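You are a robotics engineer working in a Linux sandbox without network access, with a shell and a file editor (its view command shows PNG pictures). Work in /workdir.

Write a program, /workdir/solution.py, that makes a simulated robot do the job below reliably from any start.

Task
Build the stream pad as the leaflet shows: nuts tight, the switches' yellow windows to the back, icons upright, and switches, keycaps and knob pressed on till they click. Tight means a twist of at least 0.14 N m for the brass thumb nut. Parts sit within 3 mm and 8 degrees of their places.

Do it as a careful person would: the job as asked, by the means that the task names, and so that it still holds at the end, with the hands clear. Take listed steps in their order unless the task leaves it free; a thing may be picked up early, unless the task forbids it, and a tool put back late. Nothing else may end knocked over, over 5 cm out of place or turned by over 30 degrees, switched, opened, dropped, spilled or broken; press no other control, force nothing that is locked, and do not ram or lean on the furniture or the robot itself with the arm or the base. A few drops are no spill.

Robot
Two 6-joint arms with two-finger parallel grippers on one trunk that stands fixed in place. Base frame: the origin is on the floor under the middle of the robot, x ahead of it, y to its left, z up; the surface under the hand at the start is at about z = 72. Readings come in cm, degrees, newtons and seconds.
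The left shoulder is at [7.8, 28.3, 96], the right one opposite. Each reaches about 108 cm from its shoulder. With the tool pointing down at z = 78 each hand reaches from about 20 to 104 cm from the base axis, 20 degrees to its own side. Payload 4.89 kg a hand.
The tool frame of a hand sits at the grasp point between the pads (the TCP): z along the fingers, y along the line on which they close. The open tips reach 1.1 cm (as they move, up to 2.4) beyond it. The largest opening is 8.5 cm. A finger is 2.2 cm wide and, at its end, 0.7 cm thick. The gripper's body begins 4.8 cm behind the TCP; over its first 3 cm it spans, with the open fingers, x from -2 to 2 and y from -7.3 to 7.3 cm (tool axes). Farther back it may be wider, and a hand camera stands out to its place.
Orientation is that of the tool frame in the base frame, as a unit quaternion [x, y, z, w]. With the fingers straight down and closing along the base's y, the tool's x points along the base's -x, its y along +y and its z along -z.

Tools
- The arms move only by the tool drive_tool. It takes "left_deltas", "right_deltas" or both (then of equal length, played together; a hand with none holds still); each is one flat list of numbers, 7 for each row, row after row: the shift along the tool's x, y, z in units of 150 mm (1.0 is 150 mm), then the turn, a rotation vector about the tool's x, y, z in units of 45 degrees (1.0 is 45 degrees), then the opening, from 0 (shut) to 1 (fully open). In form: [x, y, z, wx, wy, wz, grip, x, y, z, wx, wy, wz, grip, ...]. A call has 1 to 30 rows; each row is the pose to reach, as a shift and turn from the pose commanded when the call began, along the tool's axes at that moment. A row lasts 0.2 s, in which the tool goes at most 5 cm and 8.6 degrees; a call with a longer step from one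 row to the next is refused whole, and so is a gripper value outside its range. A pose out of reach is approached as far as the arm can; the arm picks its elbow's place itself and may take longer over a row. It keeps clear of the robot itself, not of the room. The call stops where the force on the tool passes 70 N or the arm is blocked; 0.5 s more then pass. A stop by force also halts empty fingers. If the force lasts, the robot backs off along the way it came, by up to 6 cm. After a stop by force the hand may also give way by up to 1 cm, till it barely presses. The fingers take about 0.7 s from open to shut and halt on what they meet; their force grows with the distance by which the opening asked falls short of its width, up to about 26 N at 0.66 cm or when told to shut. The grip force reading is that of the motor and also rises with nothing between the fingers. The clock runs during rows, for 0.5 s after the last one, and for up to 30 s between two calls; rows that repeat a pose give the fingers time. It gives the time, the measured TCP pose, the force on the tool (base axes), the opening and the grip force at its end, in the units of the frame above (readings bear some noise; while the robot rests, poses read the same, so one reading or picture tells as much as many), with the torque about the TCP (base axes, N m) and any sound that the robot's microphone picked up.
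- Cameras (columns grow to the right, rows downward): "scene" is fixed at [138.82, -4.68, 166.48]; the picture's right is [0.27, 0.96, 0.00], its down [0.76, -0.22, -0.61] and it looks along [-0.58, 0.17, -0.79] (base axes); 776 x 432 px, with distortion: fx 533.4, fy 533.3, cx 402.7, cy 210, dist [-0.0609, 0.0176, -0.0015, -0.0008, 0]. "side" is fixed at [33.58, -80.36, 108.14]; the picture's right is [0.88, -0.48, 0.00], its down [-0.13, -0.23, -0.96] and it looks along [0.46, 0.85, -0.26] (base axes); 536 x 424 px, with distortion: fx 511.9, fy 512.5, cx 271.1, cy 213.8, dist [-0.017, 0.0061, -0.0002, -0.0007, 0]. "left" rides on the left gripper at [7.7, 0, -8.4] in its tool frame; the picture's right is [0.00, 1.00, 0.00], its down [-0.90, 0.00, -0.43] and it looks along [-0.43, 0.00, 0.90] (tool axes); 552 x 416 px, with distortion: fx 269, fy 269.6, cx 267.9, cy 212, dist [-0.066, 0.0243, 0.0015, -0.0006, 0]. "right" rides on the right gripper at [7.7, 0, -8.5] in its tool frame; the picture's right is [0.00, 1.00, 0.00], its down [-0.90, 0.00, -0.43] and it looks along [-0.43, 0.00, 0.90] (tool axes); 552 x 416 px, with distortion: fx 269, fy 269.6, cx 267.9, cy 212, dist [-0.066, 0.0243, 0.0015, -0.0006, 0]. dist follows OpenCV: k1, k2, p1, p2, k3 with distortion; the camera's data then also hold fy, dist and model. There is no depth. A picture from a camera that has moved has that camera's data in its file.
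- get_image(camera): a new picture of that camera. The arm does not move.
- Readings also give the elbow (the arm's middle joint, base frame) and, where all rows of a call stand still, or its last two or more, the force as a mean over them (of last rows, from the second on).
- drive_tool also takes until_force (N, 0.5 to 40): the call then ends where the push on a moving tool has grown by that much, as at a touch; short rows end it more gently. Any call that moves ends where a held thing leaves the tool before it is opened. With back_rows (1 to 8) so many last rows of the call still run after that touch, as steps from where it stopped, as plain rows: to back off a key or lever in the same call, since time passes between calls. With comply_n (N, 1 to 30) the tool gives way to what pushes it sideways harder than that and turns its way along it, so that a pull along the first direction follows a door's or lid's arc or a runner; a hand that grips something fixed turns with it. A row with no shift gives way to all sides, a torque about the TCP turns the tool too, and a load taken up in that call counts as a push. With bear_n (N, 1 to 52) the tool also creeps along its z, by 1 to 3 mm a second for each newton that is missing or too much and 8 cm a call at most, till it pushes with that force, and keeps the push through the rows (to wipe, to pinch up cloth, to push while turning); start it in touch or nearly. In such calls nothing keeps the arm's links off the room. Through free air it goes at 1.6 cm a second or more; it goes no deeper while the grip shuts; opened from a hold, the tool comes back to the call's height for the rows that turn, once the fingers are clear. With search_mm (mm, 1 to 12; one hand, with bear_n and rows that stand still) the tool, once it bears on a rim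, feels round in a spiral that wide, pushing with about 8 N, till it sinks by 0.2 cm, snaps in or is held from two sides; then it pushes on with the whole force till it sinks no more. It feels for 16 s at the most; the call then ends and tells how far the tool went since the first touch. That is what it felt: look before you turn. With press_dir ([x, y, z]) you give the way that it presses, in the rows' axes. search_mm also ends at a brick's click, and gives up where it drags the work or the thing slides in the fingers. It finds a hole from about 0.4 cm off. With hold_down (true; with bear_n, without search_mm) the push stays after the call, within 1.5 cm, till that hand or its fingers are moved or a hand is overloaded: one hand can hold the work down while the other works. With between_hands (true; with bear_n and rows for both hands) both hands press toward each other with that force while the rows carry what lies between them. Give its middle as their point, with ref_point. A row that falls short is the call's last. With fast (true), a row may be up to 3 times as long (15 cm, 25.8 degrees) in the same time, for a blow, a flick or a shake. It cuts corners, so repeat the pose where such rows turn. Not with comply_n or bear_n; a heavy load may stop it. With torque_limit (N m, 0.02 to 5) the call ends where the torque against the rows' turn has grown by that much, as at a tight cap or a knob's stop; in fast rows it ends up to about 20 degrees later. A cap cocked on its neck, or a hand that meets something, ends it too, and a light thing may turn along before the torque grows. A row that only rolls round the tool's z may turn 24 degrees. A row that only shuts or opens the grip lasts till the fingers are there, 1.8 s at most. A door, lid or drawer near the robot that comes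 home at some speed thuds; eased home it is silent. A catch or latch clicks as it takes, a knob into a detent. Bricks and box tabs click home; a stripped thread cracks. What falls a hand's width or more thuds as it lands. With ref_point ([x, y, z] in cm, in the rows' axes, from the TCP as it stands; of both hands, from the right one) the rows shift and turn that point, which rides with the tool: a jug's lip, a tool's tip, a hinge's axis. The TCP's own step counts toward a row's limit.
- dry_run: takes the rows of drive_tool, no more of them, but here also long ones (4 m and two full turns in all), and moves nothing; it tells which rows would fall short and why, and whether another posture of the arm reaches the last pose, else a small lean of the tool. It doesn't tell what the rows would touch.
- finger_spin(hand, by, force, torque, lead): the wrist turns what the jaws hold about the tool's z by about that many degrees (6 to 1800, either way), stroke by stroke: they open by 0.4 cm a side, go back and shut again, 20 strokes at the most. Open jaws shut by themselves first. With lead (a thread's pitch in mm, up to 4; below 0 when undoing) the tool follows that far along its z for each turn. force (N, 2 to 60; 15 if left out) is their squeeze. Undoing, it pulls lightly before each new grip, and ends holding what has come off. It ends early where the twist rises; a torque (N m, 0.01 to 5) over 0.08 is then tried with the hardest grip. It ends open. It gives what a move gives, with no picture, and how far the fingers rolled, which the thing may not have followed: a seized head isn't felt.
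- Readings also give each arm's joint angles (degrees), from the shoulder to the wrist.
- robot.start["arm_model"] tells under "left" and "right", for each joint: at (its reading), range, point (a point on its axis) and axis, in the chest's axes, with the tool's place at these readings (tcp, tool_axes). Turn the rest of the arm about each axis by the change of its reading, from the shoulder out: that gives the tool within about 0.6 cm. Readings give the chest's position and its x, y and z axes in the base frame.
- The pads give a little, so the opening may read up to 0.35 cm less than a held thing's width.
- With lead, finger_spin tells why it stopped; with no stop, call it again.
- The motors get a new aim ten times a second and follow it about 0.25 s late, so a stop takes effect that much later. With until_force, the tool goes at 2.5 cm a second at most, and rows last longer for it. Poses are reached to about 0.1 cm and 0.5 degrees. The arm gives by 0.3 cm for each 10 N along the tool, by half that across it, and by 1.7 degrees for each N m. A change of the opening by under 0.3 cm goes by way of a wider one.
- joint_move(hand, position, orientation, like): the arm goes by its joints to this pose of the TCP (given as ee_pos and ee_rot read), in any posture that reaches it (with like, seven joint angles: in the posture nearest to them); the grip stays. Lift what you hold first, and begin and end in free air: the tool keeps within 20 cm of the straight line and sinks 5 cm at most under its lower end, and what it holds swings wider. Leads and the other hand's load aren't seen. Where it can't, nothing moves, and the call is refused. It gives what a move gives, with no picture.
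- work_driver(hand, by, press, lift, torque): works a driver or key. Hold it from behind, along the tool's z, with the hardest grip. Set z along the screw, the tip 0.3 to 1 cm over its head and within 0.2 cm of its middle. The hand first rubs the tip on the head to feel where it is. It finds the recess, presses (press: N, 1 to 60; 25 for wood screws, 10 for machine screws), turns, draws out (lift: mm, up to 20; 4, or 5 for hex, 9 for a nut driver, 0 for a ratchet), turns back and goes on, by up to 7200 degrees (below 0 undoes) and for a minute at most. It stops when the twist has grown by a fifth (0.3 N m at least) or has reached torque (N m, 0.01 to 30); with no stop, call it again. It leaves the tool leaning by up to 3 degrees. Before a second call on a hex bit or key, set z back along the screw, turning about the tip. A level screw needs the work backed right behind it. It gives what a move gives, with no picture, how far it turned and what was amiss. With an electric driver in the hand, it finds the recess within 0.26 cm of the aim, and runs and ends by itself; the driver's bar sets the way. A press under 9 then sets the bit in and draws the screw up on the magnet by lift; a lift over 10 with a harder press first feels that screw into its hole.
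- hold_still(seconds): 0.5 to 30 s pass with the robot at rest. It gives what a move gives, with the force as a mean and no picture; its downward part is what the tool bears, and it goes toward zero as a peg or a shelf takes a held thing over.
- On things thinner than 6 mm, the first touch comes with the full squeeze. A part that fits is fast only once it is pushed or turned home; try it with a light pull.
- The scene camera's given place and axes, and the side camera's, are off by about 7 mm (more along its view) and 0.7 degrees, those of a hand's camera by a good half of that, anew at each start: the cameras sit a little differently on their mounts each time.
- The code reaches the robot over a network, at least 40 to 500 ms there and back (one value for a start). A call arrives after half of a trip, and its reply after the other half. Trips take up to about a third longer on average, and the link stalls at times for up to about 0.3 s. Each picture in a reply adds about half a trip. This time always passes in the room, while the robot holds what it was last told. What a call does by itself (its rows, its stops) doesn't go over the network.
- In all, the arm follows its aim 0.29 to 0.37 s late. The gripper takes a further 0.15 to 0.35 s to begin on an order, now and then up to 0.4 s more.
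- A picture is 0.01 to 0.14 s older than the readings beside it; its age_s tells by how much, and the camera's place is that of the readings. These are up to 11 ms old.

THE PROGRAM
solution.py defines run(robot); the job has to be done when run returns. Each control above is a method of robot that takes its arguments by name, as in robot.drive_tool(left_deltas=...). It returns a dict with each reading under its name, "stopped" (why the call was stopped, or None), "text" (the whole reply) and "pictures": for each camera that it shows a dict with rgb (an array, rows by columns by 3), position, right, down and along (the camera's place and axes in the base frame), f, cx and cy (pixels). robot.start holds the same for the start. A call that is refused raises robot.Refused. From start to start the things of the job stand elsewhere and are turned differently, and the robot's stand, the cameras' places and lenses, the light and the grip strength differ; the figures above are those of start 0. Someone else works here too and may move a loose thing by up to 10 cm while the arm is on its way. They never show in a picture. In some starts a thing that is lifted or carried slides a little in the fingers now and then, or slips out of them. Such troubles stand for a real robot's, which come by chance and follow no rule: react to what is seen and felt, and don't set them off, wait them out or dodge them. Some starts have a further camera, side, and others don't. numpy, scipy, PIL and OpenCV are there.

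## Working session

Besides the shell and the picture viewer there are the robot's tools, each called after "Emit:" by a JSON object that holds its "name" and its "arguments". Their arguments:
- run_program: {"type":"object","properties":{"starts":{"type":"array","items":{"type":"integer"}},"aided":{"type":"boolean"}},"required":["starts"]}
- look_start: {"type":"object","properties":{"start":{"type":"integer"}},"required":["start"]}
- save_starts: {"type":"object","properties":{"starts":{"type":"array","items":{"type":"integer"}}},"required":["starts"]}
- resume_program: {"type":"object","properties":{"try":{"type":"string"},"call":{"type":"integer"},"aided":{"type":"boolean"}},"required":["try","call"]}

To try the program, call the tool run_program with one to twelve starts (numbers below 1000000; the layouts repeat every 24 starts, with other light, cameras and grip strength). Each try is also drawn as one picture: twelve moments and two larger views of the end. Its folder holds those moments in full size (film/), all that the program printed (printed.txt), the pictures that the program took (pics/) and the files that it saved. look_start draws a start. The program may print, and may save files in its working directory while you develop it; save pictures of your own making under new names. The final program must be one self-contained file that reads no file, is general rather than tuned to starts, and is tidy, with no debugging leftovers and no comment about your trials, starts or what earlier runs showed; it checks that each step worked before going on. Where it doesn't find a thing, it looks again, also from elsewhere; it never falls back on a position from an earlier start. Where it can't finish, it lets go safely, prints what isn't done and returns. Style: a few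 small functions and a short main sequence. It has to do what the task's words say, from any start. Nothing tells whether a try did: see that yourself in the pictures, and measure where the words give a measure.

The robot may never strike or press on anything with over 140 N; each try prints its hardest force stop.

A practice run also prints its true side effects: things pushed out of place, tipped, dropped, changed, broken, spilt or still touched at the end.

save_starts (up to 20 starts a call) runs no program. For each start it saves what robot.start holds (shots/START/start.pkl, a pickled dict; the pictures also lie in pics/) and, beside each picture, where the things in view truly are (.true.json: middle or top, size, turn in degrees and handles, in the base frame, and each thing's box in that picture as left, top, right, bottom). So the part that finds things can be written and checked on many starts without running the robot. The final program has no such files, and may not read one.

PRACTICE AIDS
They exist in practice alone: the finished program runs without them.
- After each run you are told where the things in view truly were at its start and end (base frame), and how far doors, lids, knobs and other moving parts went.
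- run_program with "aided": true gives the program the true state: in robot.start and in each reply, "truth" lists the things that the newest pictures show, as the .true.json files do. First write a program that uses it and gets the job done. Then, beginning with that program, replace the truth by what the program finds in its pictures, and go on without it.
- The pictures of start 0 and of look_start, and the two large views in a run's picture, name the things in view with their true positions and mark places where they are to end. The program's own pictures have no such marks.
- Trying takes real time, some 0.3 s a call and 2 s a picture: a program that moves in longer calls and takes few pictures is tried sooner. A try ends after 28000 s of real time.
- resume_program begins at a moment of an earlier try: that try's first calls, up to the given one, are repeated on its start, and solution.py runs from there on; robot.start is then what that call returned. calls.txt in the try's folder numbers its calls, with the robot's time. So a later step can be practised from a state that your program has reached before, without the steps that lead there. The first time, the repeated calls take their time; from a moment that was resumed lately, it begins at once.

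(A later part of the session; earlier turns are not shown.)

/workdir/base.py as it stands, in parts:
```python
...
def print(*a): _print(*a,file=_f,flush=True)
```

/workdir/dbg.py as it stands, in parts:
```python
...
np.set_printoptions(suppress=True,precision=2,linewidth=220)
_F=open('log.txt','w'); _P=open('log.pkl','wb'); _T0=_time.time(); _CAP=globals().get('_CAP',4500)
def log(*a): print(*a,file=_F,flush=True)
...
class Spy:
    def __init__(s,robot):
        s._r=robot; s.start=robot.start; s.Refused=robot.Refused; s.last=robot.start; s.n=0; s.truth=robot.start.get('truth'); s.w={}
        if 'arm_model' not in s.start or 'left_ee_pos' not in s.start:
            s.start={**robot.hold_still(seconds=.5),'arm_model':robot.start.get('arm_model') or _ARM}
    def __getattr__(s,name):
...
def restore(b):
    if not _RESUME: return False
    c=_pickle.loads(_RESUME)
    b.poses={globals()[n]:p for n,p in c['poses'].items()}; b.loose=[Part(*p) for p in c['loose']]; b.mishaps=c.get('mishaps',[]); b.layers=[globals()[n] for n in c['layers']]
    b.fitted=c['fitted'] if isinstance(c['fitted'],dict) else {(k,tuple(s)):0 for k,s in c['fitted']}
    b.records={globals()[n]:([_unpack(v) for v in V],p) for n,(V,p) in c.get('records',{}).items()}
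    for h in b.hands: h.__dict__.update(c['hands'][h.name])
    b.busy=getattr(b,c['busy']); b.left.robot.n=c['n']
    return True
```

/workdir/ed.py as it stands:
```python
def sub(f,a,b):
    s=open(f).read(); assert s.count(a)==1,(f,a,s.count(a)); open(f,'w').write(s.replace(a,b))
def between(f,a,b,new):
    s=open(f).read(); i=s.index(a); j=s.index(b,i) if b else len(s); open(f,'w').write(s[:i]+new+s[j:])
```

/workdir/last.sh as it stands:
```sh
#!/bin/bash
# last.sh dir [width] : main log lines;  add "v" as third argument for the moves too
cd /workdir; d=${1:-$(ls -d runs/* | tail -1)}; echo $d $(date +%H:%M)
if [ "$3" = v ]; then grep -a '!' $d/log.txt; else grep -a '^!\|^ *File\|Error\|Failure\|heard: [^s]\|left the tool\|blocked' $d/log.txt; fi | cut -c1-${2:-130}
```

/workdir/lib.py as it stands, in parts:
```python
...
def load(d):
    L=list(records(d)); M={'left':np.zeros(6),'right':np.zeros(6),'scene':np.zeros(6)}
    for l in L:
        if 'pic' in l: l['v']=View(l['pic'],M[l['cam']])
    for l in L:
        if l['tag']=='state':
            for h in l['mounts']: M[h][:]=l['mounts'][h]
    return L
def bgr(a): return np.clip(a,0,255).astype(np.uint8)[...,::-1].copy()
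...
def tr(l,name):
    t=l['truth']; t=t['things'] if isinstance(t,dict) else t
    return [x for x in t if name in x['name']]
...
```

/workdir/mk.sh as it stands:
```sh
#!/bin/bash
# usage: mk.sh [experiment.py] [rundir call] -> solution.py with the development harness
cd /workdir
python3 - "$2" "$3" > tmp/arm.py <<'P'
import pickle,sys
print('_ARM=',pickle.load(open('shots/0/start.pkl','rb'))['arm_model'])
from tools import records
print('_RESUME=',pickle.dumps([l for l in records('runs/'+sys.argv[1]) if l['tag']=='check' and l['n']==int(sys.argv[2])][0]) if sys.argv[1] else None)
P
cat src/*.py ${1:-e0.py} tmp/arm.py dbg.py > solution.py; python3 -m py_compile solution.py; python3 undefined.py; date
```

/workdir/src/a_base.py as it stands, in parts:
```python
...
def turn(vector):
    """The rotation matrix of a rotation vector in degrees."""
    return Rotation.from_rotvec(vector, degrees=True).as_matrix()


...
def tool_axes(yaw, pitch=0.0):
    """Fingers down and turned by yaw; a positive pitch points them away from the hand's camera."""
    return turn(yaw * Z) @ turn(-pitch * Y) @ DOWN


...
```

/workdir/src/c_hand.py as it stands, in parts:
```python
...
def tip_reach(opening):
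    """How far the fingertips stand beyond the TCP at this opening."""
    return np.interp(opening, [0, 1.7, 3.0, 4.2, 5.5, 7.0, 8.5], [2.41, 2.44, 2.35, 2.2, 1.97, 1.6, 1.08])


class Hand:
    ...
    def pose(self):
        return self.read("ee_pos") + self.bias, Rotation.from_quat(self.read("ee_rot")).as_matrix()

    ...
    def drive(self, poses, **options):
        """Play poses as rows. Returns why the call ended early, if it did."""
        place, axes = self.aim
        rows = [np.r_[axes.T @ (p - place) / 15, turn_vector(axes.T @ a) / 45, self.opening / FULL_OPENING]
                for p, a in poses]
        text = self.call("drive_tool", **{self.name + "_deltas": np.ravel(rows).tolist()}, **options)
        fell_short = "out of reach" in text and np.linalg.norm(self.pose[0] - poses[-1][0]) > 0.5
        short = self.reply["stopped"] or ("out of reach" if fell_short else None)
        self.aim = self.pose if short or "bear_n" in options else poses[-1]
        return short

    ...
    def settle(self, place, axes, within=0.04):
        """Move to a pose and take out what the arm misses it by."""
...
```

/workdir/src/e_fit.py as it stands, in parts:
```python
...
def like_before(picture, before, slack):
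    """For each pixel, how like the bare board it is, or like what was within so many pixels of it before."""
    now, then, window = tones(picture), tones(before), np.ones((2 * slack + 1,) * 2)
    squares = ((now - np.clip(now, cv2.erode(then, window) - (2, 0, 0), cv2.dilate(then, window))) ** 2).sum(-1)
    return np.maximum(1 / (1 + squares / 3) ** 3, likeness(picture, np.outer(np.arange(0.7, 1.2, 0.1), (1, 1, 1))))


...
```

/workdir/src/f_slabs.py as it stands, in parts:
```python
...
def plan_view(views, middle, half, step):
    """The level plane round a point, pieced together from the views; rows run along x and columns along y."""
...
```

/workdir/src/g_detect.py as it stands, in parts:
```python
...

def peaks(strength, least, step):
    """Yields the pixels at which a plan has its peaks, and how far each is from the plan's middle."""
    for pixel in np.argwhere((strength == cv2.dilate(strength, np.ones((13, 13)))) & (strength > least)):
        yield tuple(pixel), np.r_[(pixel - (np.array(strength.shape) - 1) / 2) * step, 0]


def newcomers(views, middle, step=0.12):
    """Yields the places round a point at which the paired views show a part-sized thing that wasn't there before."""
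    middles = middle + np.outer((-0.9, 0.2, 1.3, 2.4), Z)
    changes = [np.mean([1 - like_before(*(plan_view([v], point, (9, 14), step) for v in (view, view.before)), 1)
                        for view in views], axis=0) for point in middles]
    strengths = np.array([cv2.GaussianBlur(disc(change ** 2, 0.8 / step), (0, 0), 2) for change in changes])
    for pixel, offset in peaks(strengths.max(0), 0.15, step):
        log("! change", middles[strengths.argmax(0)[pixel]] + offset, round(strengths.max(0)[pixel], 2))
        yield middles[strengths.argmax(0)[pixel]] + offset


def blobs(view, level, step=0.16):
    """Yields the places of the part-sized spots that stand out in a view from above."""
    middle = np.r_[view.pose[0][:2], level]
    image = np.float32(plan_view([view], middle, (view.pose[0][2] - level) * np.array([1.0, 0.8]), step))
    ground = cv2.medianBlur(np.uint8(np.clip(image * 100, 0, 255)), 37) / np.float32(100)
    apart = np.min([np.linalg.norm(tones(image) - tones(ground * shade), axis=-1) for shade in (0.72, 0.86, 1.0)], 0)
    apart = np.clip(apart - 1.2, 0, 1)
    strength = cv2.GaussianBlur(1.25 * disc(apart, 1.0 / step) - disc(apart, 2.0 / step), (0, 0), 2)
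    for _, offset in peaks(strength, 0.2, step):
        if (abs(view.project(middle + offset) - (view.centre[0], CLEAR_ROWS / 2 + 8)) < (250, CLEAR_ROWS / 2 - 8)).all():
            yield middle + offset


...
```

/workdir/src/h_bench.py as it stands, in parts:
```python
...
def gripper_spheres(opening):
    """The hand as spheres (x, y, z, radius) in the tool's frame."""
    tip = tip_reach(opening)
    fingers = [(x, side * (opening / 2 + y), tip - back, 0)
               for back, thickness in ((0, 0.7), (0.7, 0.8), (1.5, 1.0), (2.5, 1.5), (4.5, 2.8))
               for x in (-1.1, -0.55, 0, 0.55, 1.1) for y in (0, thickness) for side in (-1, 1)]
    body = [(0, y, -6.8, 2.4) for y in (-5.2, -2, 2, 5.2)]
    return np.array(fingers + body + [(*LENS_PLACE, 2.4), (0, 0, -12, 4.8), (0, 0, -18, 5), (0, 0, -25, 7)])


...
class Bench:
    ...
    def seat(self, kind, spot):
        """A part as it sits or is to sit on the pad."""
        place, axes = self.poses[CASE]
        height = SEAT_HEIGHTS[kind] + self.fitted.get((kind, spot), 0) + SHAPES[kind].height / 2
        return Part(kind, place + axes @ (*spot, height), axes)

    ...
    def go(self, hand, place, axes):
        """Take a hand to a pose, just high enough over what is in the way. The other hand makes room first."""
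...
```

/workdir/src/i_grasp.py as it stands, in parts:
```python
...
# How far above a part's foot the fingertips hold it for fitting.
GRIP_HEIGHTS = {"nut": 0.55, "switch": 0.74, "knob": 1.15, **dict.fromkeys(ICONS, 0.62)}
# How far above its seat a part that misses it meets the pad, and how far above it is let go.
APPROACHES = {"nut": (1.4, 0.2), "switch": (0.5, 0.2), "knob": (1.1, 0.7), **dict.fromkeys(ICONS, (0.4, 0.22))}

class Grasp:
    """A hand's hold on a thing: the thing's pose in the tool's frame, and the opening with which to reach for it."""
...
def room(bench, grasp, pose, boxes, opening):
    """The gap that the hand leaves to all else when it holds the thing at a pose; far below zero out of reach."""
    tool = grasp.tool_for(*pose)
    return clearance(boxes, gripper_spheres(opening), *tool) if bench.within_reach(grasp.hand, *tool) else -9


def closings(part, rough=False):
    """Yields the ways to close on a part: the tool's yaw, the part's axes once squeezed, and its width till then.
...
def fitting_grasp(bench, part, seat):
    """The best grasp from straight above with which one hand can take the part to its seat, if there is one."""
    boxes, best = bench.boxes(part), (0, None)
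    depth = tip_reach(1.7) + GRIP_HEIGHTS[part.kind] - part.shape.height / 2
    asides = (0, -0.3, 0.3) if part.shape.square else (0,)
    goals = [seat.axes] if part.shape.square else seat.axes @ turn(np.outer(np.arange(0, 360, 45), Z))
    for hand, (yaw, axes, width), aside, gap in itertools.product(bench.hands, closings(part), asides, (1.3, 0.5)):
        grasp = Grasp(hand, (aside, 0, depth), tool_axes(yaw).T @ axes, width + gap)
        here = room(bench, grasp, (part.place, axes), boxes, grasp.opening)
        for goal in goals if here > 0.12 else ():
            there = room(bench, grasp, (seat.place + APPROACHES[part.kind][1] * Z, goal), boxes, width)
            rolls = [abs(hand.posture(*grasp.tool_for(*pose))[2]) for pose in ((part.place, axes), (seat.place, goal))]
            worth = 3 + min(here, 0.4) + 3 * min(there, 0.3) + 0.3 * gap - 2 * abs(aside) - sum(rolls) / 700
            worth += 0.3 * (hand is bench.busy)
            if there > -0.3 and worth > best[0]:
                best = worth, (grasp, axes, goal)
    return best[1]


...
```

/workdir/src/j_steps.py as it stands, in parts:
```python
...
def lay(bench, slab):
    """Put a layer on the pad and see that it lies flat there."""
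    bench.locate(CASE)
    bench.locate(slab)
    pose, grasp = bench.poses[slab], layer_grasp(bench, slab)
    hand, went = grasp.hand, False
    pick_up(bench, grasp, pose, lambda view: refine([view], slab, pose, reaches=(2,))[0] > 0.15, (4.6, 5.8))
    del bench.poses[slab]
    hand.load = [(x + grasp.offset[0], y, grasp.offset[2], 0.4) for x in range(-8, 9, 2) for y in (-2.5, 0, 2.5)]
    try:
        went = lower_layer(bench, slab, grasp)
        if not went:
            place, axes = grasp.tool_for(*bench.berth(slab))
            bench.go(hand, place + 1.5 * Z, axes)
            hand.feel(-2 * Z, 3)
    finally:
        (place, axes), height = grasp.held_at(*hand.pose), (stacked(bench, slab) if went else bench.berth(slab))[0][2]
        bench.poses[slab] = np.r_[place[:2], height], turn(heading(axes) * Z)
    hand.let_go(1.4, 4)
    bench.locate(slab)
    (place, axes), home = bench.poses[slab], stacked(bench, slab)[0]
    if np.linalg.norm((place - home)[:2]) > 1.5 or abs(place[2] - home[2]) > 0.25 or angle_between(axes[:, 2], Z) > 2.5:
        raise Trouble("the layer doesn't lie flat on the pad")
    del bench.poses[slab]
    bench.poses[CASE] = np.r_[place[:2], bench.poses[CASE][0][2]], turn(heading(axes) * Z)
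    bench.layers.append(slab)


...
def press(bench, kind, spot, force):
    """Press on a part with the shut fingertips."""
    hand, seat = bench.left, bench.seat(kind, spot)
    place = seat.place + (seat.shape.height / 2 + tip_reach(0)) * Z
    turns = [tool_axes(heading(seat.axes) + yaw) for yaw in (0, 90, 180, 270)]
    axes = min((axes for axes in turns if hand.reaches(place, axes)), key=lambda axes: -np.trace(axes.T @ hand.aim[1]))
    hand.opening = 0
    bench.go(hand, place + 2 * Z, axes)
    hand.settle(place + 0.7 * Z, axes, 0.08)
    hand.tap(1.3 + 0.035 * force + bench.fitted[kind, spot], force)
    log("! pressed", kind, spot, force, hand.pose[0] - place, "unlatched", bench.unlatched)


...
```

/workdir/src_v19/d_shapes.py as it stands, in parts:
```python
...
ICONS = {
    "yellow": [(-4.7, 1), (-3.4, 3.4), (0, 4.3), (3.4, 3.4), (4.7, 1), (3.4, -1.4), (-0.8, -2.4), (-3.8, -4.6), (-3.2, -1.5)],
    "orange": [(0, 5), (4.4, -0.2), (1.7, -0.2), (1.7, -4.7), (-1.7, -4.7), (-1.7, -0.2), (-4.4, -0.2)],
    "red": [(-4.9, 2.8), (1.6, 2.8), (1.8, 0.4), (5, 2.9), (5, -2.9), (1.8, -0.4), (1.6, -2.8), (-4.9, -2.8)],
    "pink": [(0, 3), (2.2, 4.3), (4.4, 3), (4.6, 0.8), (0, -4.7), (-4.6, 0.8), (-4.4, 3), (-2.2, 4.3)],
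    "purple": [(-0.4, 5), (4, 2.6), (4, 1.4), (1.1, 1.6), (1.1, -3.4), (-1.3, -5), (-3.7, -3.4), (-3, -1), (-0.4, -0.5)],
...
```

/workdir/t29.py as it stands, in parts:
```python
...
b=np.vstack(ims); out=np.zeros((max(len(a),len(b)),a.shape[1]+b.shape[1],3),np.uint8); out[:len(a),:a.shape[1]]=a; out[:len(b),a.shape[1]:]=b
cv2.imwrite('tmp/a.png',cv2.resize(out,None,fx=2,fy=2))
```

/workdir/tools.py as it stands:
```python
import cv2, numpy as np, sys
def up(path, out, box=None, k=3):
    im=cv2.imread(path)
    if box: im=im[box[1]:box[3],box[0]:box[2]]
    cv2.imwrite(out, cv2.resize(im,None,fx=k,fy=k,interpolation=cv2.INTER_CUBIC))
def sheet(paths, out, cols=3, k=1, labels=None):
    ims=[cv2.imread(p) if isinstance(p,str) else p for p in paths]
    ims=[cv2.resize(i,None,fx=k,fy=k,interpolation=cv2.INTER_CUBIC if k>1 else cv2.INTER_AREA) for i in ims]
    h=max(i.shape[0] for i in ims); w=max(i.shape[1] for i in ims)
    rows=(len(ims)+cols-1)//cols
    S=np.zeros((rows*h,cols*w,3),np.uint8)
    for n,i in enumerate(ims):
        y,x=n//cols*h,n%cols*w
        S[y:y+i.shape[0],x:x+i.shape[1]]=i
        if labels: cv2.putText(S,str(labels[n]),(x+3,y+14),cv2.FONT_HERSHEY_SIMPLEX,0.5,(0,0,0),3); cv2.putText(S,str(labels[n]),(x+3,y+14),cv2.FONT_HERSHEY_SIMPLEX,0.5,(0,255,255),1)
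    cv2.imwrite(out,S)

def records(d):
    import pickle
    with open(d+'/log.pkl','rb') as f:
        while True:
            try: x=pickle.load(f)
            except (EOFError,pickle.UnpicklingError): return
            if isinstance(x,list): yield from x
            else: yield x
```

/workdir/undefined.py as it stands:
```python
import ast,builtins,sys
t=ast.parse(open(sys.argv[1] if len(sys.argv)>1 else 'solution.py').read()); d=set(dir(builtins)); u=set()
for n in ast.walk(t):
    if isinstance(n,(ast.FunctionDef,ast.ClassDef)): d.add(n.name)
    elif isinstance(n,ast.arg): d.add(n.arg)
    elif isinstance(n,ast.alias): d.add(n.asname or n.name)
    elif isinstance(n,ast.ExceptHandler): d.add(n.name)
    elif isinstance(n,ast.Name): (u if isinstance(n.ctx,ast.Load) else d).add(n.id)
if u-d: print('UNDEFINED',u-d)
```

```bash
cd /workdir && ./last.sh runs/022_start2 190 | grep -v 'locate\|! pad\|checkpoint'
```

```text
runs/022_start2 03:38
! Z begin unlatched 2 [('hot', -1.3, -3.6, 75.6, 0, -93), ('hot', -1.2, -1.2, 75.6, 0, -93), ('hot', 2.7, -9.7, 73.8, 69, 161), ('red', 0.2, -11.1, 73.4, 0, 6)]
! bring in left [0.7  0.   2.59] 2.68 tool y z [ 1.    0.   -0.    0.   -0.5  -0.87] end 0 room 0.06
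! ===== switch (-1.2, 3.6)
! found switch [86.48  4.63 73.55] tilt 97 yaw -17 score 1.3
! bring in right [-0.35  0.    2.59] 2.57 tool y z [-0.26 -0.97 -0.    0.8  -0.22 -0.56] end 34.0 room 0.20
! TROUBLE the fingers met something on the way down [84.52  5.09 78.3 ]
! found switch [86.51  4.6  73.48] tilt 98 yaw -7 score 1.2
! bring in right [-0.7   0.    2.59] 2.59 tool y z [-0.27 -0.96  0.    0.8  -0.22 -0.56] end 34.0 room 0.43
! TROUBLE the fingers met something on the way down [84.87  5.08 78.54]
! found switch [86.49  4.55 73.67] tilt 98 yaw -36 score 1.3
! bring in left [0.   0.   2.59] 2.64 tool y z [ 0.25  0.97 -0.    0.51 -0.13 -0.85] end -58.0 room 0.23
! found switch [87.28  4.38 73.64] tilt 0 yaw 100 score 2.0
! DROPPED switch [ 3.76 -5.62  0.  ]
! Z dropped unlatched 2 [('hot', -1.3, -3.6, 75.6, 0, -93), ('hot', -1.2, -1.2, 75.6, 0, -93), ('red', 0.2, -11.1, 73.4, 0, 6)]
! trouble while holding: deliberate drop
! TROUBLE deliberate drop [55.9  50.38 97.89]
! change [83.72 -4.28 73.54] 0.35
! newcomer switch [84.   -4.2  73.62] tilt 94 score 1.3
! found switch [84.12 -4.22 73.48] tilt 99 yaw 112 score 1.8
! bring in left [-0.35  0.    2.09] 2.65 tool y z [ 0.38 -0.93 -0.   -0.   -0.   -1.  ] end -58.0 room 0.36
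! found switch [87.69  2.36 73.64] tilt 0 yaw -89 score 2.0
! hold 0.05 0.27 0.27
! height [ 0.   -0.02  0.14] 2
720 ! l t1383  [74.94  4.99 77.99] F [ 0.6  0.  -0.4] w 1.77  heard: pop
! sits switch 1.38 [-0.02  0.02  0.  ] 1
! ===== yellow (1.2, -1.2)
! pressed switch (-1.2, 3.6) 8 [ 0.06 -0.05  1.5 ] unlatched 3
! pressed switch (1.2, -1.2) 8 [-0.01  0.03  1.5 ] unlatched 3
! pressed switch (1.2, 1.2) 8 [-0.03 -0.02  1.49] unlatched 3
! pressed switch (1.2, 3.6) 8 [ 0.01 -0.03  1.51] unlatched 3
! pressed switch (-1.2, -3.6) 8 [0.04 0.09 1.5 ] unlatched 2
! pressed switch (-1.2, -1.2) 8 [-0.01  0.03  1.5 ] unlatched 1
! pressed switch (-1.2, 1.2) 8 [0.01 0.   1.49] unlatched 0
! found yellow [ 74.04 -16.86  73.32] tilt 0 yaw -26 score 3.4
! DROPPED yellow [4.1  2.53 0.  ]
! Z dropped unlatched 0 [('red', 0.2, -11.1, 73.4, 0, 6)]
! trouble while holding: deliberate drop
! TROUBLE deliberate drop [ 55.86 -50.3   98.04]
! change [73.52 -5.73 76.84] 0.16
! newcomer switch [73.52 -5.73 76.84] tilt 0 score 0.0
! bring in left [0.   0.   2.09] 3.23 tool y z [ 0.  1.  0.  0.  0. -1.] end 0 room 0.61
! TROUBLE the grip missed [73.5  -5.68 82.03]
! change [73.65 -5.73 76.84] 0.22
! newcomer switch [73.65 -5.73 76.84] tilt 0 score 0.0
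! bring in right [-0.35  0.    2.09] 2.63 tool y z [ 0.  1.  0.  0.  0. -1.] end 0 room 0.69
! TROUBLE the grip missed [73.27 -5.78 81.89]
! change [76.18 -8.96 73.54] 0.34
! newcomer red [76.15 -9.13 73.4 ] tilt 116 score 0.5
! bring in left [0.   0.   2.09] 3.6 tool y z [ 1.  0. -0.  0.  0. -1.] end 0 room 0.38
! change [ 72.42 -12.56  75.74] 0.78
! newcomer red [ 72.35 -13.35  74.48] tilt 166 score 1.5
! change [73.5  -5.6  76.84] 0.18
! newcomer switch [73.5  -5.6  76.84] tilt 0 score 0.0
! bring in left [0.35 0.   2.09] 3.23 tool y z [-0. -1.  0.  0.  0. -1.] end 0 room 0.54
! TROUBLE the grip missed [73.26 -5.67 81.95]
! change [ 72.32 -12.57  76.84] 0.66
! newcomer red [ 72.35 -12.84  75.28] tilt 75 score 0.9
! change [73.4  -5.73 76.84] 0.2
! newcomer switch [73.4  -5.73 76.84] tilt 0 score 0.0
! bring in right [0.35 0.   2.09] 3.14 tool y z [ 0.71 -0.71  0.    0.35  0.35 -0.87] end 0 room 0.37
! TROUBLE the grip missed [72.43 -6.7  81.38]
! change [ 72.2  -12.57  75.74] 0.67
! newcomer red [ 72.2  -13.44  74.51] tilt 13 score 1.4
! change [73.4  -5.73 76.84] 0.17
! newcomer switch [73.4  -5.73 76.84] tilt 0 score 0.0
! bring in right [0.7  0.   2.34] 3.23 tool y z [-0. -1.  0.  0.  0. -1.] end 0 room 0.82
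! TROUBLE the grip missed [72.68 -5.79 82.16]
! change [ 72.07 -12.56  75.74] 0.72
! newcomer red [ 72.19 -13.42  74.57] tilt 15 score 1.5
! change [73.51  8.8  76.84] 0.16
! newcomer switch [73.51  8.8  76.84] tilt 0 score 0.0
! bring in left [0.   0.   2.09] 3.23 tool y z [ 0.  1.  0.  0.  0. -1.] end 0 room 0.78
! TROUBLE the grip missed [73.85  9.   82.09]
! change [ 72.19 -12.56  75.74] 0.72
! newcomer red [ 72.17 -13.38  74.6 ] tilt 18 score 1.5
! change [73.51  8.8  76.84] 0.17
! newcomer switch [73.51  8.8  76.84] tilt 0 score 0.0
! bring in right [-0.35  0.    2.09] 2.63 tool y z [ 0.  1.  0.  0.  0. -1.] end 0 room 1.01
! TROUBLE the grip missed [73.15  8.83 81.97]
! Z end unlatched 0 [('pad', 0.1, 0.0, 75.4, 0, -93), ('pla', -0.0, 0.0, 74.8, 0, -93), ('swi', -0.0, 0.0, 75.1, 0, -93), ('bra', 0.4, 7.0, 75.8, 0, -63), ('bra', -0.3, -7.0, 75.8, 0, -39), 
! Traceback (most recent call last):
  File "solution.py", line 1591, in run
  File "solution.py", line 1511, in run
  File "solution.py", line 1550, in build
  File "solution.py", line 1539, in build
  File "solution.py", line 1502, in build
  File "solution.py", line 1480, in persist
    raise Failure(reason)
<run_path>.Failure: the grip missed
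! wall 1012 cpu 74
```

```bash
cd /workdir && export OMP_NUM_THREADS=1 && ./last.sh runs/022_start2 120 | grep 'locate\|! pad\|TROUBLE\|sits' | head -40; cat > t30.py <<'E'
from lib import *
L=load('runs/022_start2'); Q={l['n']:l['v'] for l in L if l['tag']=='pic'}
print([n for n in Q if Q[n].rgb.shape[1]==552 and 715<n<860])
C=[l for l in L if l['tag']=='check']; print([(c['n'],list(c['records'])) for c in C])
E
python3 t30.py
```

```text
! locate 0.55 [75.99  1.42 74.44] [ 0.    0.   -2.74]
! locate 0.5 [76.    1.44 74.44] [ 0.    0.   -2.68]
! pad 0.8 [ 0.05 -0.06  0.  ] -2.86
! TROUBLE the fingers met something on the way down [84.52  5.09 78.3 ]
! locate 0.57 [76.02  1.42 74.44] [ 0.    0.   -2.78]
! pad 0.82 [ 0.02 -0.05  0.  ] -2.91
! TROUBLE the fingers met something on the way down [84.87  5.08 78.54]
! locate 0.59 [76.    1.43 74.44] [ 0.    0.   -2.71]
! pad 0.83 [ 0.04 -0.06  0.  ] -2.89
! TROUBLE deliberate drop [55.9  50.38 97.89]
! locate 0.54 [76.    1.42 74.44] [ 0.   0.  -2.7]
! pad 0.8 [ 0.04 -0.05  0.  ] -2.91
! pad 0.65 [-0.01  0.01  0.  ] -2.85
! locate 0.56 [75.98  1.43 74.44] [ 0.    0.   -2.72]
! pad 0.79 [ 0.05 -0.07  0.  ] -2.93
! sits switch 1.38 [-0.02  0.02  0.  ] 1
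! TROUBLE deliberate drop [ 55.86 -50.3   98.04]
! locate 0.49 [75.98  1.43 74.44] [ 0.    0.   -2.77]
! pad 0.86 [ 0.05 -0.08  0.  ] -2.9
! TROUBLE the grip missed [73.5  -5.68 82.03]
! locate 0.53 [76.    1.42 74.44] [ 0.    0.   -2.78]
! pad 0.84 [ 0.05 -0.07  0.  ] -2.88
! TROUBLE the grip missed [73.27 -5.78 81.89]
! locate 0.49 [76.    1.44 74.44] [ 0.    0.   -2.77]
! pad 0.81 [ 0.06 -0.08  0.  ] -2.92
! locate 0.61 [76.    1.43 74.44] [ 0.    0.   -2.78]
! pad 0.85 [ 0.03 -0.07  0.  ] -2.9
! TROUBLE the grip missed [73.26 -5.67 81.95]
! locate 0.61 [76.    1.4  74.44] [ 0.    0.   -2.83]
! pad 0.85 [ 0.05 -0.05  0.  ] -2.91
! TROUBLE the grip missed [72.43 -6.7  81.38]
! locate 0.59 [75.98  1.4  74.44] [ 0.    0.   -2.77]
! pad 0.8 [ 0.05 -0.05  0.  ] -2.92
! TROUBLE the grip missed [72.68 -5.79 82.16]
! locate 0.54 [76.    1.41 74.44] [ 0.    0.   -2.74]
! pad 0.87 [ 0.03 -0.05  0.  ] -2.93
! TROUBLE the grip missed [73.85  9.   82.09]
! locate 0.51 [76.    1.44 74.44] [ 0.    0.   -2.85]
! pad 0.86 [ 0.02 -0.08  0.  ] -2.91
! TROUBLE the grip missed [73.15  8.83 81.97]
[723, 725, 727, 774, 776, 779, 794, 796, 798, 814, 816, 818, 832, 834, 836, 856, 858]
[(519, ['HOLDER', 'CASE']), (727, ['HOLDER', 'CASE'])]
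```

```bash
cd /workdir && export OMP_NUM_THREADS=1 && cat > t30.py <<'E'
from lib import *
L=load('runs/022_start2'); Q={l['n']:l['v'] for l in L if l['tag']=='pic'}
A=[Q[n] for n in (723,725,727)]; B=[Q[n] for n in (794,796,798)]
mid=np.array([76.04,1.36,76.84])
rows=[]
for a,b in zip(A,B):
    print(a.pose[0],b.pose[0],a.grey,b.grey)
    p=[plan_view([v],mid,(9,14),.12) for v in (a,b)]
    c=1-like_before(p[1],p[0],1)
    rows.append(np.hstack([bgr(p[0]*120),bgr(p[1]*120),bgr(np.repeat(c[...,None]*255,3,2))]))
cv2.imwrite('tmp/a.png',cv2.resize(np.vstack(rows),None,fx=2,fy=2))
E
python3 t30.py
```

```text
[76.53  5.42 92.89] [76.84  5.35 98.88] [146. 150. 153.] [150. 154. 157.]
[67.83  5.73 90.92] [68.13  6.14 96.95] [150. 155. 158.] [149. 154. 156.]
[73.05 -1.66 92.86] [73.43 -1.7  98.85] [155. 159. 162.] [155. 160. 163.]
```

View /workdir/tmp/a.png

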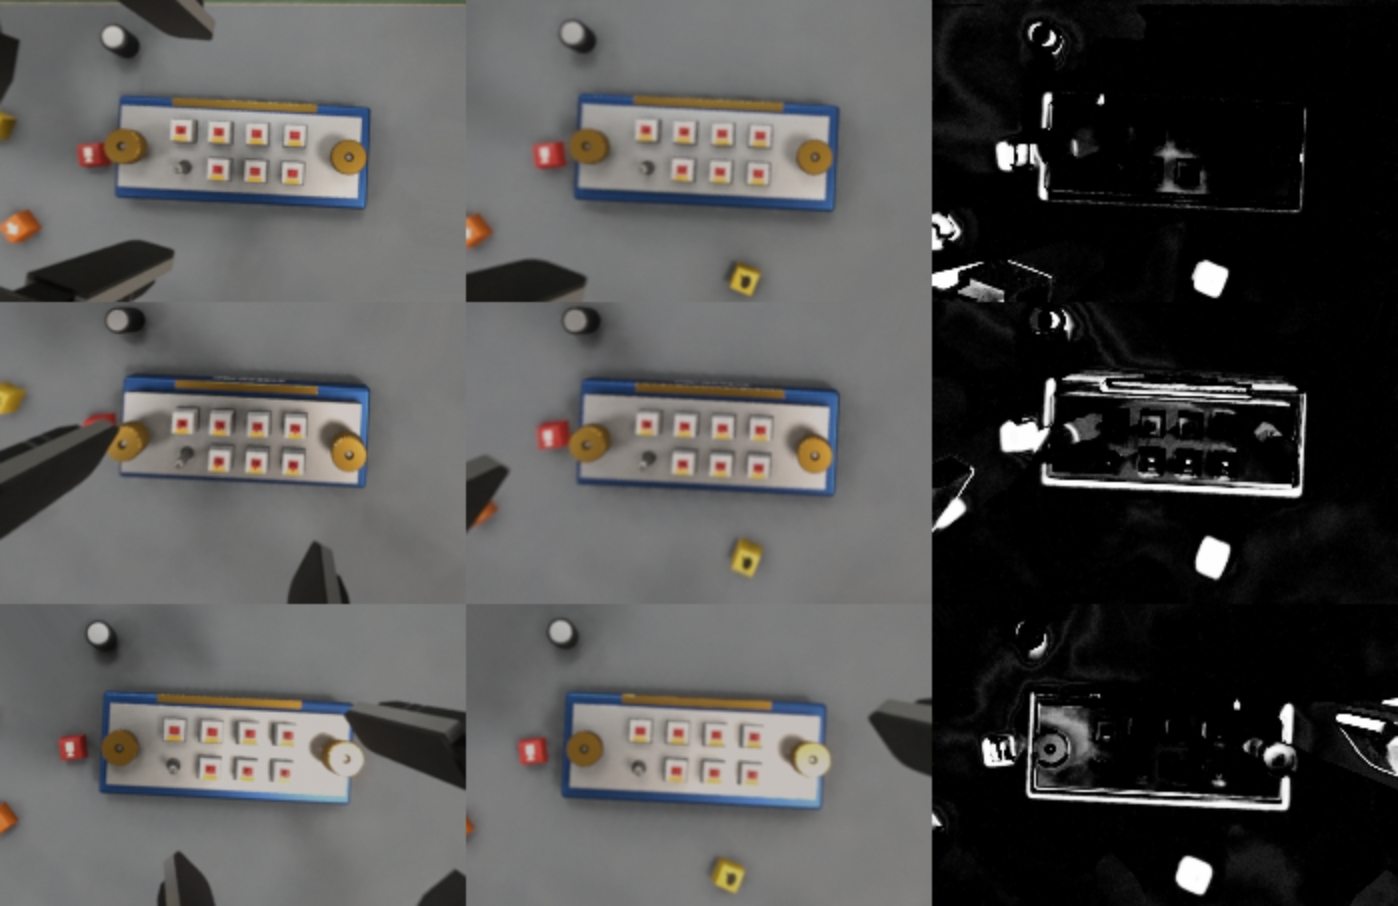

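```bash
cd /workdir && grep -a -n -B7 'TROUBLE the fingers met' runs/022_start2/log.txt | cut -c1-170; grep -a -A3 -B3 'back_rows' runs/022_start2/log.txt | head -20 | cut -c1-260; head -3 runs/022_start2/calls.txt; ls runs/022_start2/pics | head -12
```

```text
54-526 ! r t1090  [84.53  5.17 78.22] F [-0.9  0.3 -0.9] w 2.58 
55-527   r t1091  [84.58  5.19 77.13] F [ 0.1  0.4 -0.3] w 2.58 
56-528   r t1092  [84.67  5.09 77.09] F [-0.4  0.  -0.2] w 2.58 
57-529 pic right
58-530 ! r t1094 {'until_force': 4} [84.6   5.   76.24] F [ 0.2 -0.4  1. ] w 2.58 STOP
59-531   r t1095  [84.6   5.   76.32] F [ 0.  -0.4 -0.7] w 2.58 
60-532   r t1096  [84.52  5.01 78.29] F [ 1.  -0.3 -0.2] w 2.58 
61:! TROUBLE the fingers met something on the way down [84.52  5.09 78.3 ]
--
106-573 ! r t1161  [84.72  4.85 78.56] F [ 0.2 -0.6  0.1] w 2.59 
107-574   r t1162  [84.75  4.97 77.41] F [-0.6 -0.1 -0.1] w 2.59 
108-575   r t1163  [84.85  4.96 77.28] F [ 0.2  0.2 -0.2] w 2.59 
109-576 pic right
110-577 ! r t1165 {'until_force': 4} [84.74  5.04 76.29] F [ 0. -1.  0.] w 2.59 STOP
111-578   r t1166  [84.88  5.02 76.39] F [-0.3  0.7  0.7] w 2.59 
112-579   r t1167  [84.86  5.02 78.51] F [-0.3 -0.1 -0.8] w 2.59 
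113:! TROUBLE the fingers met something on the way down [84.87  5.08 78.54]
! checkpoint 727
728 ! l t1394  [74.88  4.94 80.8 ] F [ 0.   0.  -0.6] w 0.01 
729   l t1394  [74.91  4.94 79.53] F [0.1 0.4 0.2] w 0.01 
730 ! l t1398 {'until_force': 8, 'back_rows': 2} [75.04  4.95 80.31] F [-0.5  0.   0.3] w 0.01  a touch in row 12; it went on from row 13 heard: snap
! pressed switch (-1.2, 3.6) 8 [ 0.06 -0.05  1.5 ] unlatched 3
731   l t1400  [77.1   0.02 81.39] F [0.  0.1 0.8] w 0.01 
732   l t1401  [77.1   0.03 80.13] F [ 0.6  0.4 -0.3] w 0.01 
733   l t1402  [77.12  0.01 79.51] F [ 0.   0.5 -0.1] w 0.01 
734   l t1403  [77.14  0.12 79.36] F [ 0.5  0.9 -0.1] w 0.01 
735 ! l t1406 {'until_force': 8, 'back_rows': 2} [77.12  0.12 80.16] F [-0.3 -1.2  0.2] w 0.01  a touch in row 11; it went on from row 12
! pressed switch (1.2, -1.2) 8 [-0.01  0.03  1.5 ] unlatched 3
736   l t1408  [77.11  0.13 80.91] F [-0.8  0.3  0.1] w 0.01 
737   l t1409  [77.25  2.42 82.15] F [-0.1 -0.7 -0.9] w 0.01 
--
739   l t1411  [77.26  2.54 79.68] F [-0.6 -0.3 -0.1] w 0.01 
740   l t1412  [77.24  2.43 79.46] F [ 0.4  0.6 -0.2] w 0.01 
741   l t1413  [77.25  2.55 79.36] F [0.  0.1 0.1] w 0.01 
742 ! l t1416 {'until_force': 8, 'back_rows': 2} [77.22  2.46 80.15] F [ 0.   0.1 -0.4] w 0.01  a touch in row 10; it went on from row 12
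! pressed switch (1.2, 1.2) 8 [-0.03 -0.02  1.49] unlatched 3
743   l t1417  [77.28  2.46 81.76] F [0.6 0.9 0.7] w 0.01 
1 1.6 s drive_tool
2 3.8 s drive_tool
3 3.9 s get_image
530_right.json
530_right.png
532_right.json
532_right.png
534_right.json
534_right.png
538_left.json
538_left.png
540_left.json
540_left.png
542_left.json
542_left.png
```

```bash
cd /workdir && export OMP_NUM_THREADS=1 && cat > t30.py <<'E'
from lib import *
L=load('runs/022_start2'); Q={l['n']:l['v'] for l in L if l['tag']=='pic'}
print([n for n in Q if n<580])
for l in L:
    if l['tag']=='pic' and l['n'] in (529,576): print([x for x in tr(l,'swap') if abs(x['centre'][0]-86.5)<1.5 and abs(x['centre'][1]-4.6)<1.5])
ns=[n for n in Q if 519<n<530]
sheet([bgr(Q[n].rgb) for n in ns+[576]],'tmp/a.png',2,1.3)
E
python3 t30.py
```

```text
[483, 485, 487, 491, 493, 495, 496, 515, 517, 519, 521, 523, 529, 536, 538, 540, 543, 545, 547, 549, 551, 553, 555, 558, 560, 562, 564, 566, 568, 570, 576]
[{'name': 'hot swap switch', 'centre': [86.5, 4.6, 73.6], 'size': [1.6, 1.6, 1.6], 'yaw': -104.0, 'tilt': 101, 'foot_top_z': [72.7, 74.5]}]
[{'name': 'hot swap switch', 'centre': [86.5, 4.6, 73.6], 'size': [1.6, 1.6, 1.6], 'yaw': -104.0, 'tilt': 101, 'foot_top_z': [72.7, 74.5]}]
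```

View /workdir/tmp/a.png

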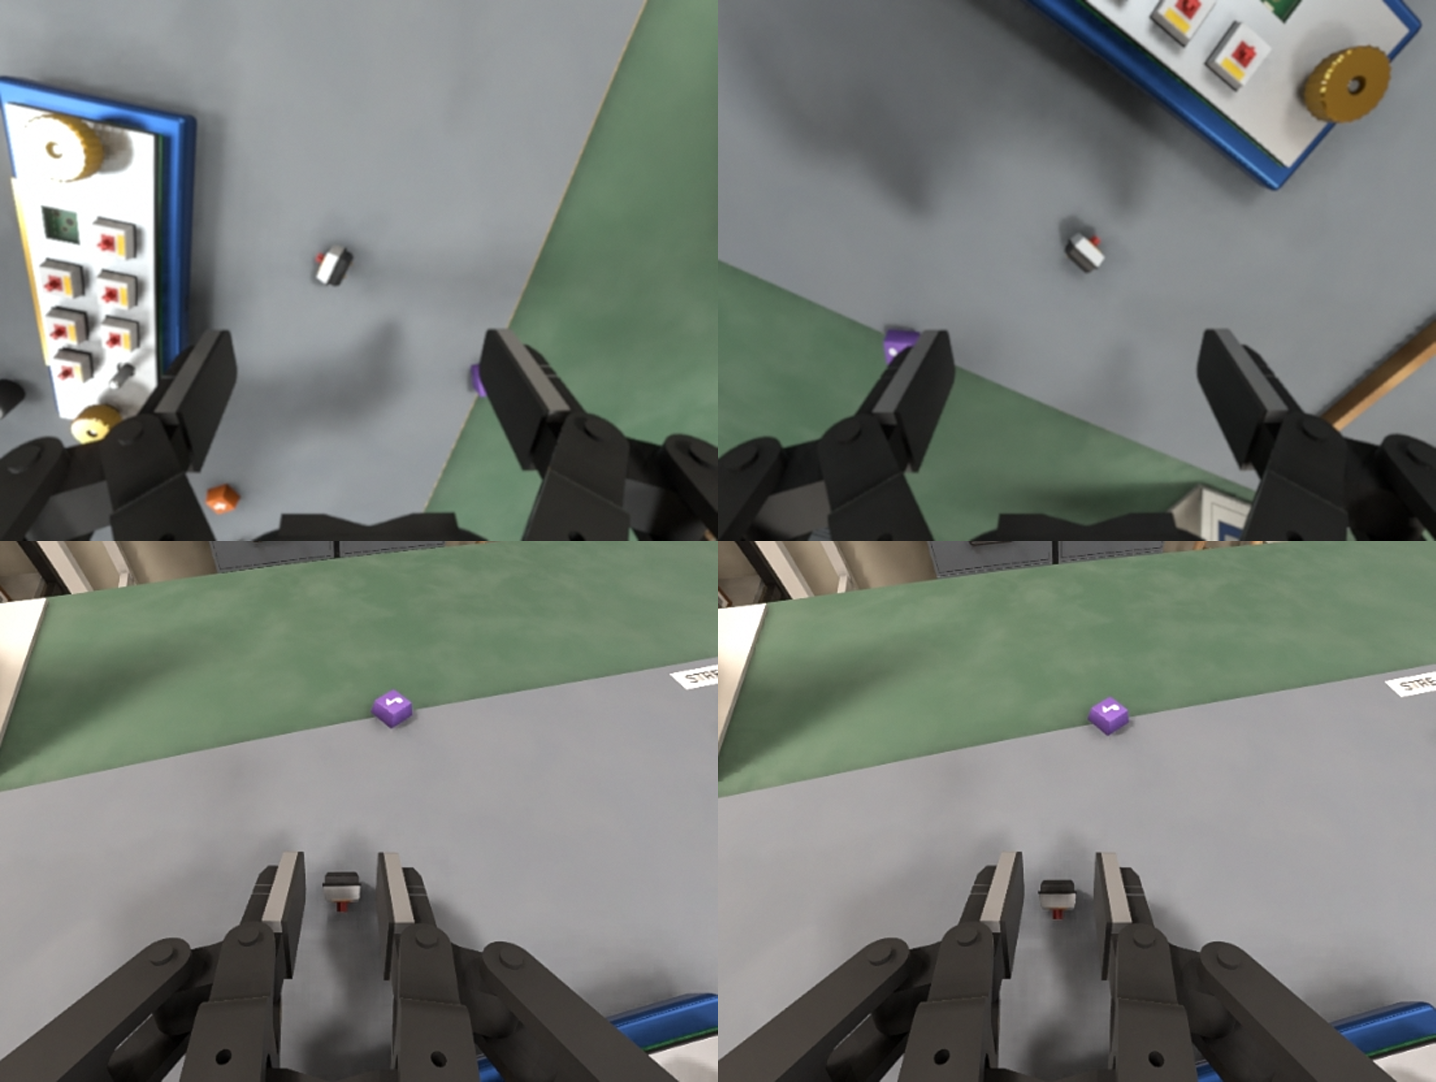

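```bash
cd /workdir && python3 - <<'E'
from ed import *
f='src/c_hand.py'
sub(f,'self.aim = self.pose if short or "bear_n" in options else poses[-1]','self.aim = self.pose if short or "bear_n" in options or "back_rows" in options else poses[-1]')
f='src/h_bench.py'
sub(f,'(0, 0, -12, 4.8), (0, 0, -18, 5), (0, 0, -25, 7)','(0, 0, -10, 5.8), (0, 0, -14, 6.4), (0, 0, -19, 6.4), (0, 0, -25, 7.5)')
f='src/g_detect.py'
sub(f,'''def peaks(strength, least, step):
    """Yields the pixels at which a plan has its peaks, and how far each is from the plan's middle."""
    for pixel in np.argwhere((strength == cv2.dilate(strength, np.ones((13, 13)))) & (strength > least)):''','''def peaks(strength, least, window, step):
    """Yields the pixels that are the strongest of their window on a plan, and how far each is from its middle."""
    for pixel in np.argwhere((strength == cv2.dilate(strength, np.ones((window, window)))) & (strength > least)):''')
sub(f,'point, (9, 14), step)','point, (11, 17), step)')
sub(f,'peaks(strengths.max(0), 0.15, step)','peaks(strengths.max(0), 0.15, 31, step)')
sub(f,'peaks(strength, 0.2, step)','peaks(strength, 0.2, 13, step)')
f='src/i_grasp.py'
sub(f,'"switch": (0.5, 0.2), "knob": (1.1, 0.7), **dict.fromkeys(ICONS, (0.4, 0.22))','"switch": (0.5, 0.24), "knob": (1.1, 0.7), **dict.fromkeys(ICONS, (0.42, 0.25))')
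between(f,'    depth = tip_reach(1.7) + GRIP','        here = room(bench, grasp, (part.place, axes), boxes, grasp.opening)\n        for goal','''    depth = tip_reach(1.7) + GRIP_HEIGHTS[part.kind] - part.shape.height / 2
    holds = [(0, 0), (-0.3, 0), (0.3, 0), (0, 0.12)] if part.shape.square else [(0, 0)]
    goals = [seat.axes] if part.shape.square else seat.axes @ turn(np.outer(np.arange(0, 360, 45), Z))
    for hand, (yaw, axes, width), (aside, higher), gap in itertools.product(bench.hands, closings(part), holds, (1.3, 0.5)):
        grasp = Grasp(hand, (aside, 0, depth + higher), tool_axes(yaw).T @ axes, width + gap)
''')
sub(f,'''            worth += 0.3 * (hand is bench.busy)
''','''            worth += 0.3 * (hand is bench.busy) - higher * (1.5 if part.kind in ICONS else 9)
''')
sub(f,'**dict.fromkeys(ICONS, 0.62)','**dict.fromkeys(ICONS, 0.6)')
f='src/j_steps.py'
sub(f,'hand.settle(place + 0.7 * Z, axes, 0.08)','hand.settle(place + 0.7 * Z, axes, 0.15)')
sub(f,'bench.go(hand, place + 2 * Z, axes)','bench.go(hand, place + 1.5 * Z, axes)')
E
grep -n "there = room" -A6 src/i_grasp.py; cat > e24.py <<'E'
_DROP=(.3,0); _CAP=1500
E
cat inject.py >> e24.py; ./mk.sh e24.py 022_start2 727
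```

```text
60:            there = room(bench, grasp, (seat.place + APPROACHES[part.kind][1] * Z, goal), boxes, width)
61-            rolls = [abs(hand.posture(*grasp.tool_for(*pose))[2]) for pose in ((part.place, axes), (seat.place, goal))]
62-            worth = 3 + min(here, 0.4) + 3 * min(there, 0.3) + 0.3 * gap - 2 * abs(aside) - sum(rolls) / 700
63-            worth += 0.3 * (hand is bench.busy) - higher * (1.5 if part.kind in ICONS else 9)
64-            if there > -0.3 and worth > best[0]:
65-                best = worth, (grasp, axes, goal)
66-    return best[1]
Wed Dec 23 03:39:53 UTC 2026
```

```bash
cd /workdir && sed -n '720,731p' runs/022_start2/calls.txt; grep -a '^72[3-8] ' runs/022_start2/log.txt | cut -c1-80; python3 - <<'E'
from ed import *
sub('dbg.py',"b.left.robot.n=c['n']","b.left.robot.n+=c['n']+_OFFSET")
sub('dbg.py',"s.start={**robot.hold_still","s.n=1; s.start={**robot.hold_still")
sub('dbg.py',"_CAP=globals().get('_CAP',4500)","_CAP=globals().get('_CAP',4500); _OFFSET=globals().get('_OFFSET',0)")
E
echo '_OFFSET=1' >> e24.py; ./mk.sh e24.py 022_start2 727
```

```text
720 1383.2 s drive_tool
721 1384.2 s drive_tool
722 1386.6 s drive_tool
723 1386.7 s get_image
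724 1388.6 s drive_tool
725 1388.8 s get_image
726 1390.6 s drive_tool
727 1390.8 s get_image
728 1393.5 s drive_tool
729 1394.5 s drive_tool
730 1398.5 s drive_tool
731 1399.5 s drive_tool
723 pic left
724   l t1389  [74.91  1.89 83.13] F [-0.2 -1.   0.2] w 8.52 
725 pic left
726   l t1391  [76.99  2.12 83.09] F [ 0.4 -0.7  0.2] w 8.52 
727 pic left
728 ! l t1394  [74.88  4.94 80.8 ] F [ 0.   0.  -0.6] w 0.01 
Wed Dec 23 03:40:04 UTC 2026
```

```bash
cd /workdir && sed -i '/^_OFFSET=1/d' e24.py && ./mk.sh e24.py 022_start2 727 && ls -la solution.py
```

```text
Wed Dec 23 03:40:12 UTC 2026
-rw-r--r-- 1 agent agent 1508102 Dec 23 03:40 solution.py
```

Emit:
{"name": "resume_program", "arguments": {"try": "022_start2", "call": 727, "aided": true}}

```text
start 2: the program ran to its end; ended at 1609 s after 127 calls; force stops 0; side effects: none; picture: runs/023_start2/film.png
truly, at the start (base frame, cm): pad circuit board middle [71.7, 29.5, 74.8], turned -90.0 degrees; plate foam middle [80.7, 29.5, 74.1], turned -90.0 degrees; switch plate middle [89.7, 29.5, 74.0], turned -90.0 degrees; brass thumb nut middle [86.5, -3.7, 73.6], turned -36.0 degrees; brass thumb nut middle [81.1, 15.0, 73.6], turned 19.0 degrees; hot swap switch middle [69.9, -13.8, 73.7], turned -178.0 degrees; hot swap switch middle [93.4, -29.4, 73.7], turned 95.0 degrees; hot swap switch middle [70.9, -28.7, 73.7], turned 58.0 degrees; hot swap switch middle [91.9, -18.3, 73.7], turned -104.0 degrees; hot swap switch middle [91.2, 4.3, 73.7], turned 11.0 degrees; hot swap switch middle [78.8, -31.8, 73.7], turned -107.0 degrees; hot swap switch middle [85.1, -40.1, 72.8], turned -114.0 degrees; red icon keycap middle [76.2, -9.7, 73.4], turned 6.0 degrees; orange icon keycap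 middle [81.5, -15.1, 73.4], turned -54.0 degrees; yellow icon keycap middle [74.0, -16.9, 73.4], turned -115.0 degrees; green icon keycap middle [78.5, -22.5, 73.4], turned 93.0 degrees
truly, at the end (base frame, cm): pad circuit board middle [76.1, 1.4, 75.4], turned -93.0 degrees; plate foam middle [76.0, 1.4, 74.8], turned -93.0 degrees; switch plate middle [76.0, 1.3, 75.1], turned -93.0 degrees; brass thumb nut middle [76.4, 8.4, 75.8], turned -63.0 degrees; brass thumb nut middle [75.7, -5.6, 75.8], turned -39.0 degrees; hot swap switch middle [77.4, 4.9, 75.5], turned -93.0 degrees; hot swap switch middle [74.9, 2.6, 75.5], turned -93.0 degrees; hot swap switch middle [77.2, 0.1, 75.5], turned -94.0 degrees; hot swap switch middle [74.7, -2.2, 75.5], turned -93.0 degrees; hot swap switch middle [74.8, 0.2, 75.5], turned -93.0 degrees; hot swap switch middle [77.3, 2.5, 75.5], turned -94.0 degrees; hot swap switch middle [82.5, -4.7, 73.7], turned -78.0 degrees; red icon keycap middle [76.2, -9.7, 73.4], turned 6.0 degrees; orange icon keycap middle [81.5, -15.1, 73.4], turned -54.0 degrees; yellow icon keycap middle [74.0, -16.9, 73.4], turned -115.0 degrees; green icon keycap middle [78.5, -22.5, 73.4], turned 93.0 degrees
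<run_path>.Failure: the fingers met something on the way down
```

```bash
cd /workdir && ./last.sh runs/023_start2 190 | grep -v 'locate\|! pad\|checkpoint'
```

```text
runs/023_start2 03:55
! ===== yellow (1.2, -1.2)
! pressed switch (-1.2, 3.6) 8 [-0.01 -0.05  0.55] unlatched 4
! pressed switch (1.2, -1.2) 8 [ 0.05 -0.02  1.49] unlatched 4
! pressed switch (1.2, 1.2) 8 [-0.06  0.01  1.51] unlatched 4
! pressed switch (1.2, 3.6) 8 [0.02 0.03 1.5 ] unlatched 4
! pressed switch (-1.2, -3.6) 8 [0.03 0.02 1.51] unlatched 3
! pressed switch (-1.2, -1.2) 8 [-0.01 -0.05  1.49] unlatched 2
! pressed switch (-1.2, 1.2) 8 [-0.03 -0.03  1.49] unlatched 2
! pressed switch (-1.2, 3.6) 15 [0.05 0.05 0.67] unlatched 2
! pressed switch (1.2, -1.2) 15 [-0.03  0.01  1.67] unlatched 2
! pressed switch (1.2, 1.2) 15 [-0.    0.04  1.77] unlatched 2
! pressed switch (1.2, 3.6) 15 [0.03 0.02 2.17] unlatched 2
! TROUBLE the left hand refused a move: row 1 steps farther than a row can; nothing moved [63.15 -6.75 75.86]
! TROUBLE left hand: out of reach [63.92 -6.25 77.65]
! change [75.1   4.99 74.64] 0.64
! newcomer switch [75.1   5.08 74.6 ] tilt 8 score 1.0
! bring in left [-0.35  0.    2.59] 3.19 tool y z [ 0.71  0.71 -0.   -0.    0.   -1.  ] end 0 room -0.24
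! TROUBLE the fingers met something on the way down [74.89  5.47 80.12]
! change [75.1   4.98 74.64] 0.64
! newcomer switch [75.08  5.02 74.73] tilt 5 score 1.0
! bring in right [0.   0.   2.59] 2.03 tool y z [-0. -1.  0.  0.  0. -1.] end 0 room -0.23
! TROUBLE the fingers met something on the way down [75.1   4.98 80.23]
! change [75.1   4.96 74.64] 0.64
! newcomer switch [75.09  5.04 74.66] tilt 6 score 1.0
! bring in right [0.7  0.   2.59] 2.04 tool y z [-1.  0. -0. -0.  0. -1.] end 0 room -0.26
! TROUBLE the fingers met something on the way down [75.06  5.67 80.24]
! change [75.1   4.98 74.64] 0.64
! newcomer switch [75.08  5.07 74.66] tilt 7 score 1.0
! bring in right [0.35 0.   2.59] 2.06 tool y z [-0. -1. -0.  0. -0. -1.] end 0 room -0.24
! TROUBLE the grip missed [74.76  4.92 80.85]
! change [75.08  4.97 74.64] 0.65
! newcomer switch [75.08  5.03 74.63] tilt 5 score 1.0
! bring in right [-0.7   0.    2.59] 3.18 tool y z [ 0.71  0.71 -0.    0.    0.   -1.  ] end 0 room -0.19
! TROUBLE the fingers met something on the way down [74.56  5.47 80.14]
! change [75.07  4.97 74.64] 0.65
! newcomer switch [75.06  5.05 74.66] tilt 6 score 1.0
! bring in right [0.   0.   2.59] 2.02 tool y z [-1.  0. -0. -0.  0. -1.] end 0 room -0.26
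! TROUBLE the fingers met something on the way down [75.01  5.02 80.2 ]
! Z end unlatched 2 [('pad', 0.1, 0.0, 75.4, 0, -93), ('pla', -0.0, 0.0, 74.8, 0, -93), ('swi', -0.0, -0.1, 75.1, 0, -93), ('bra', 0.4, 7.0, 75.8, 0, -63), ('bra', -0.3, -7.0, 75.8, 0, -39),
! Traceback (most recent call last):
  File "solution.py", line 1583, in run
  File "solution.py", line 1511, in run
  File "solution.py", line 1539, in build
  File "solution.py", line 1502, in build
  File "solution.py", line 1480, in persist
    raise Failure(reason)
<run_path>.Failure: the fingers met something on the way down
! wall 744 cpu 20
```

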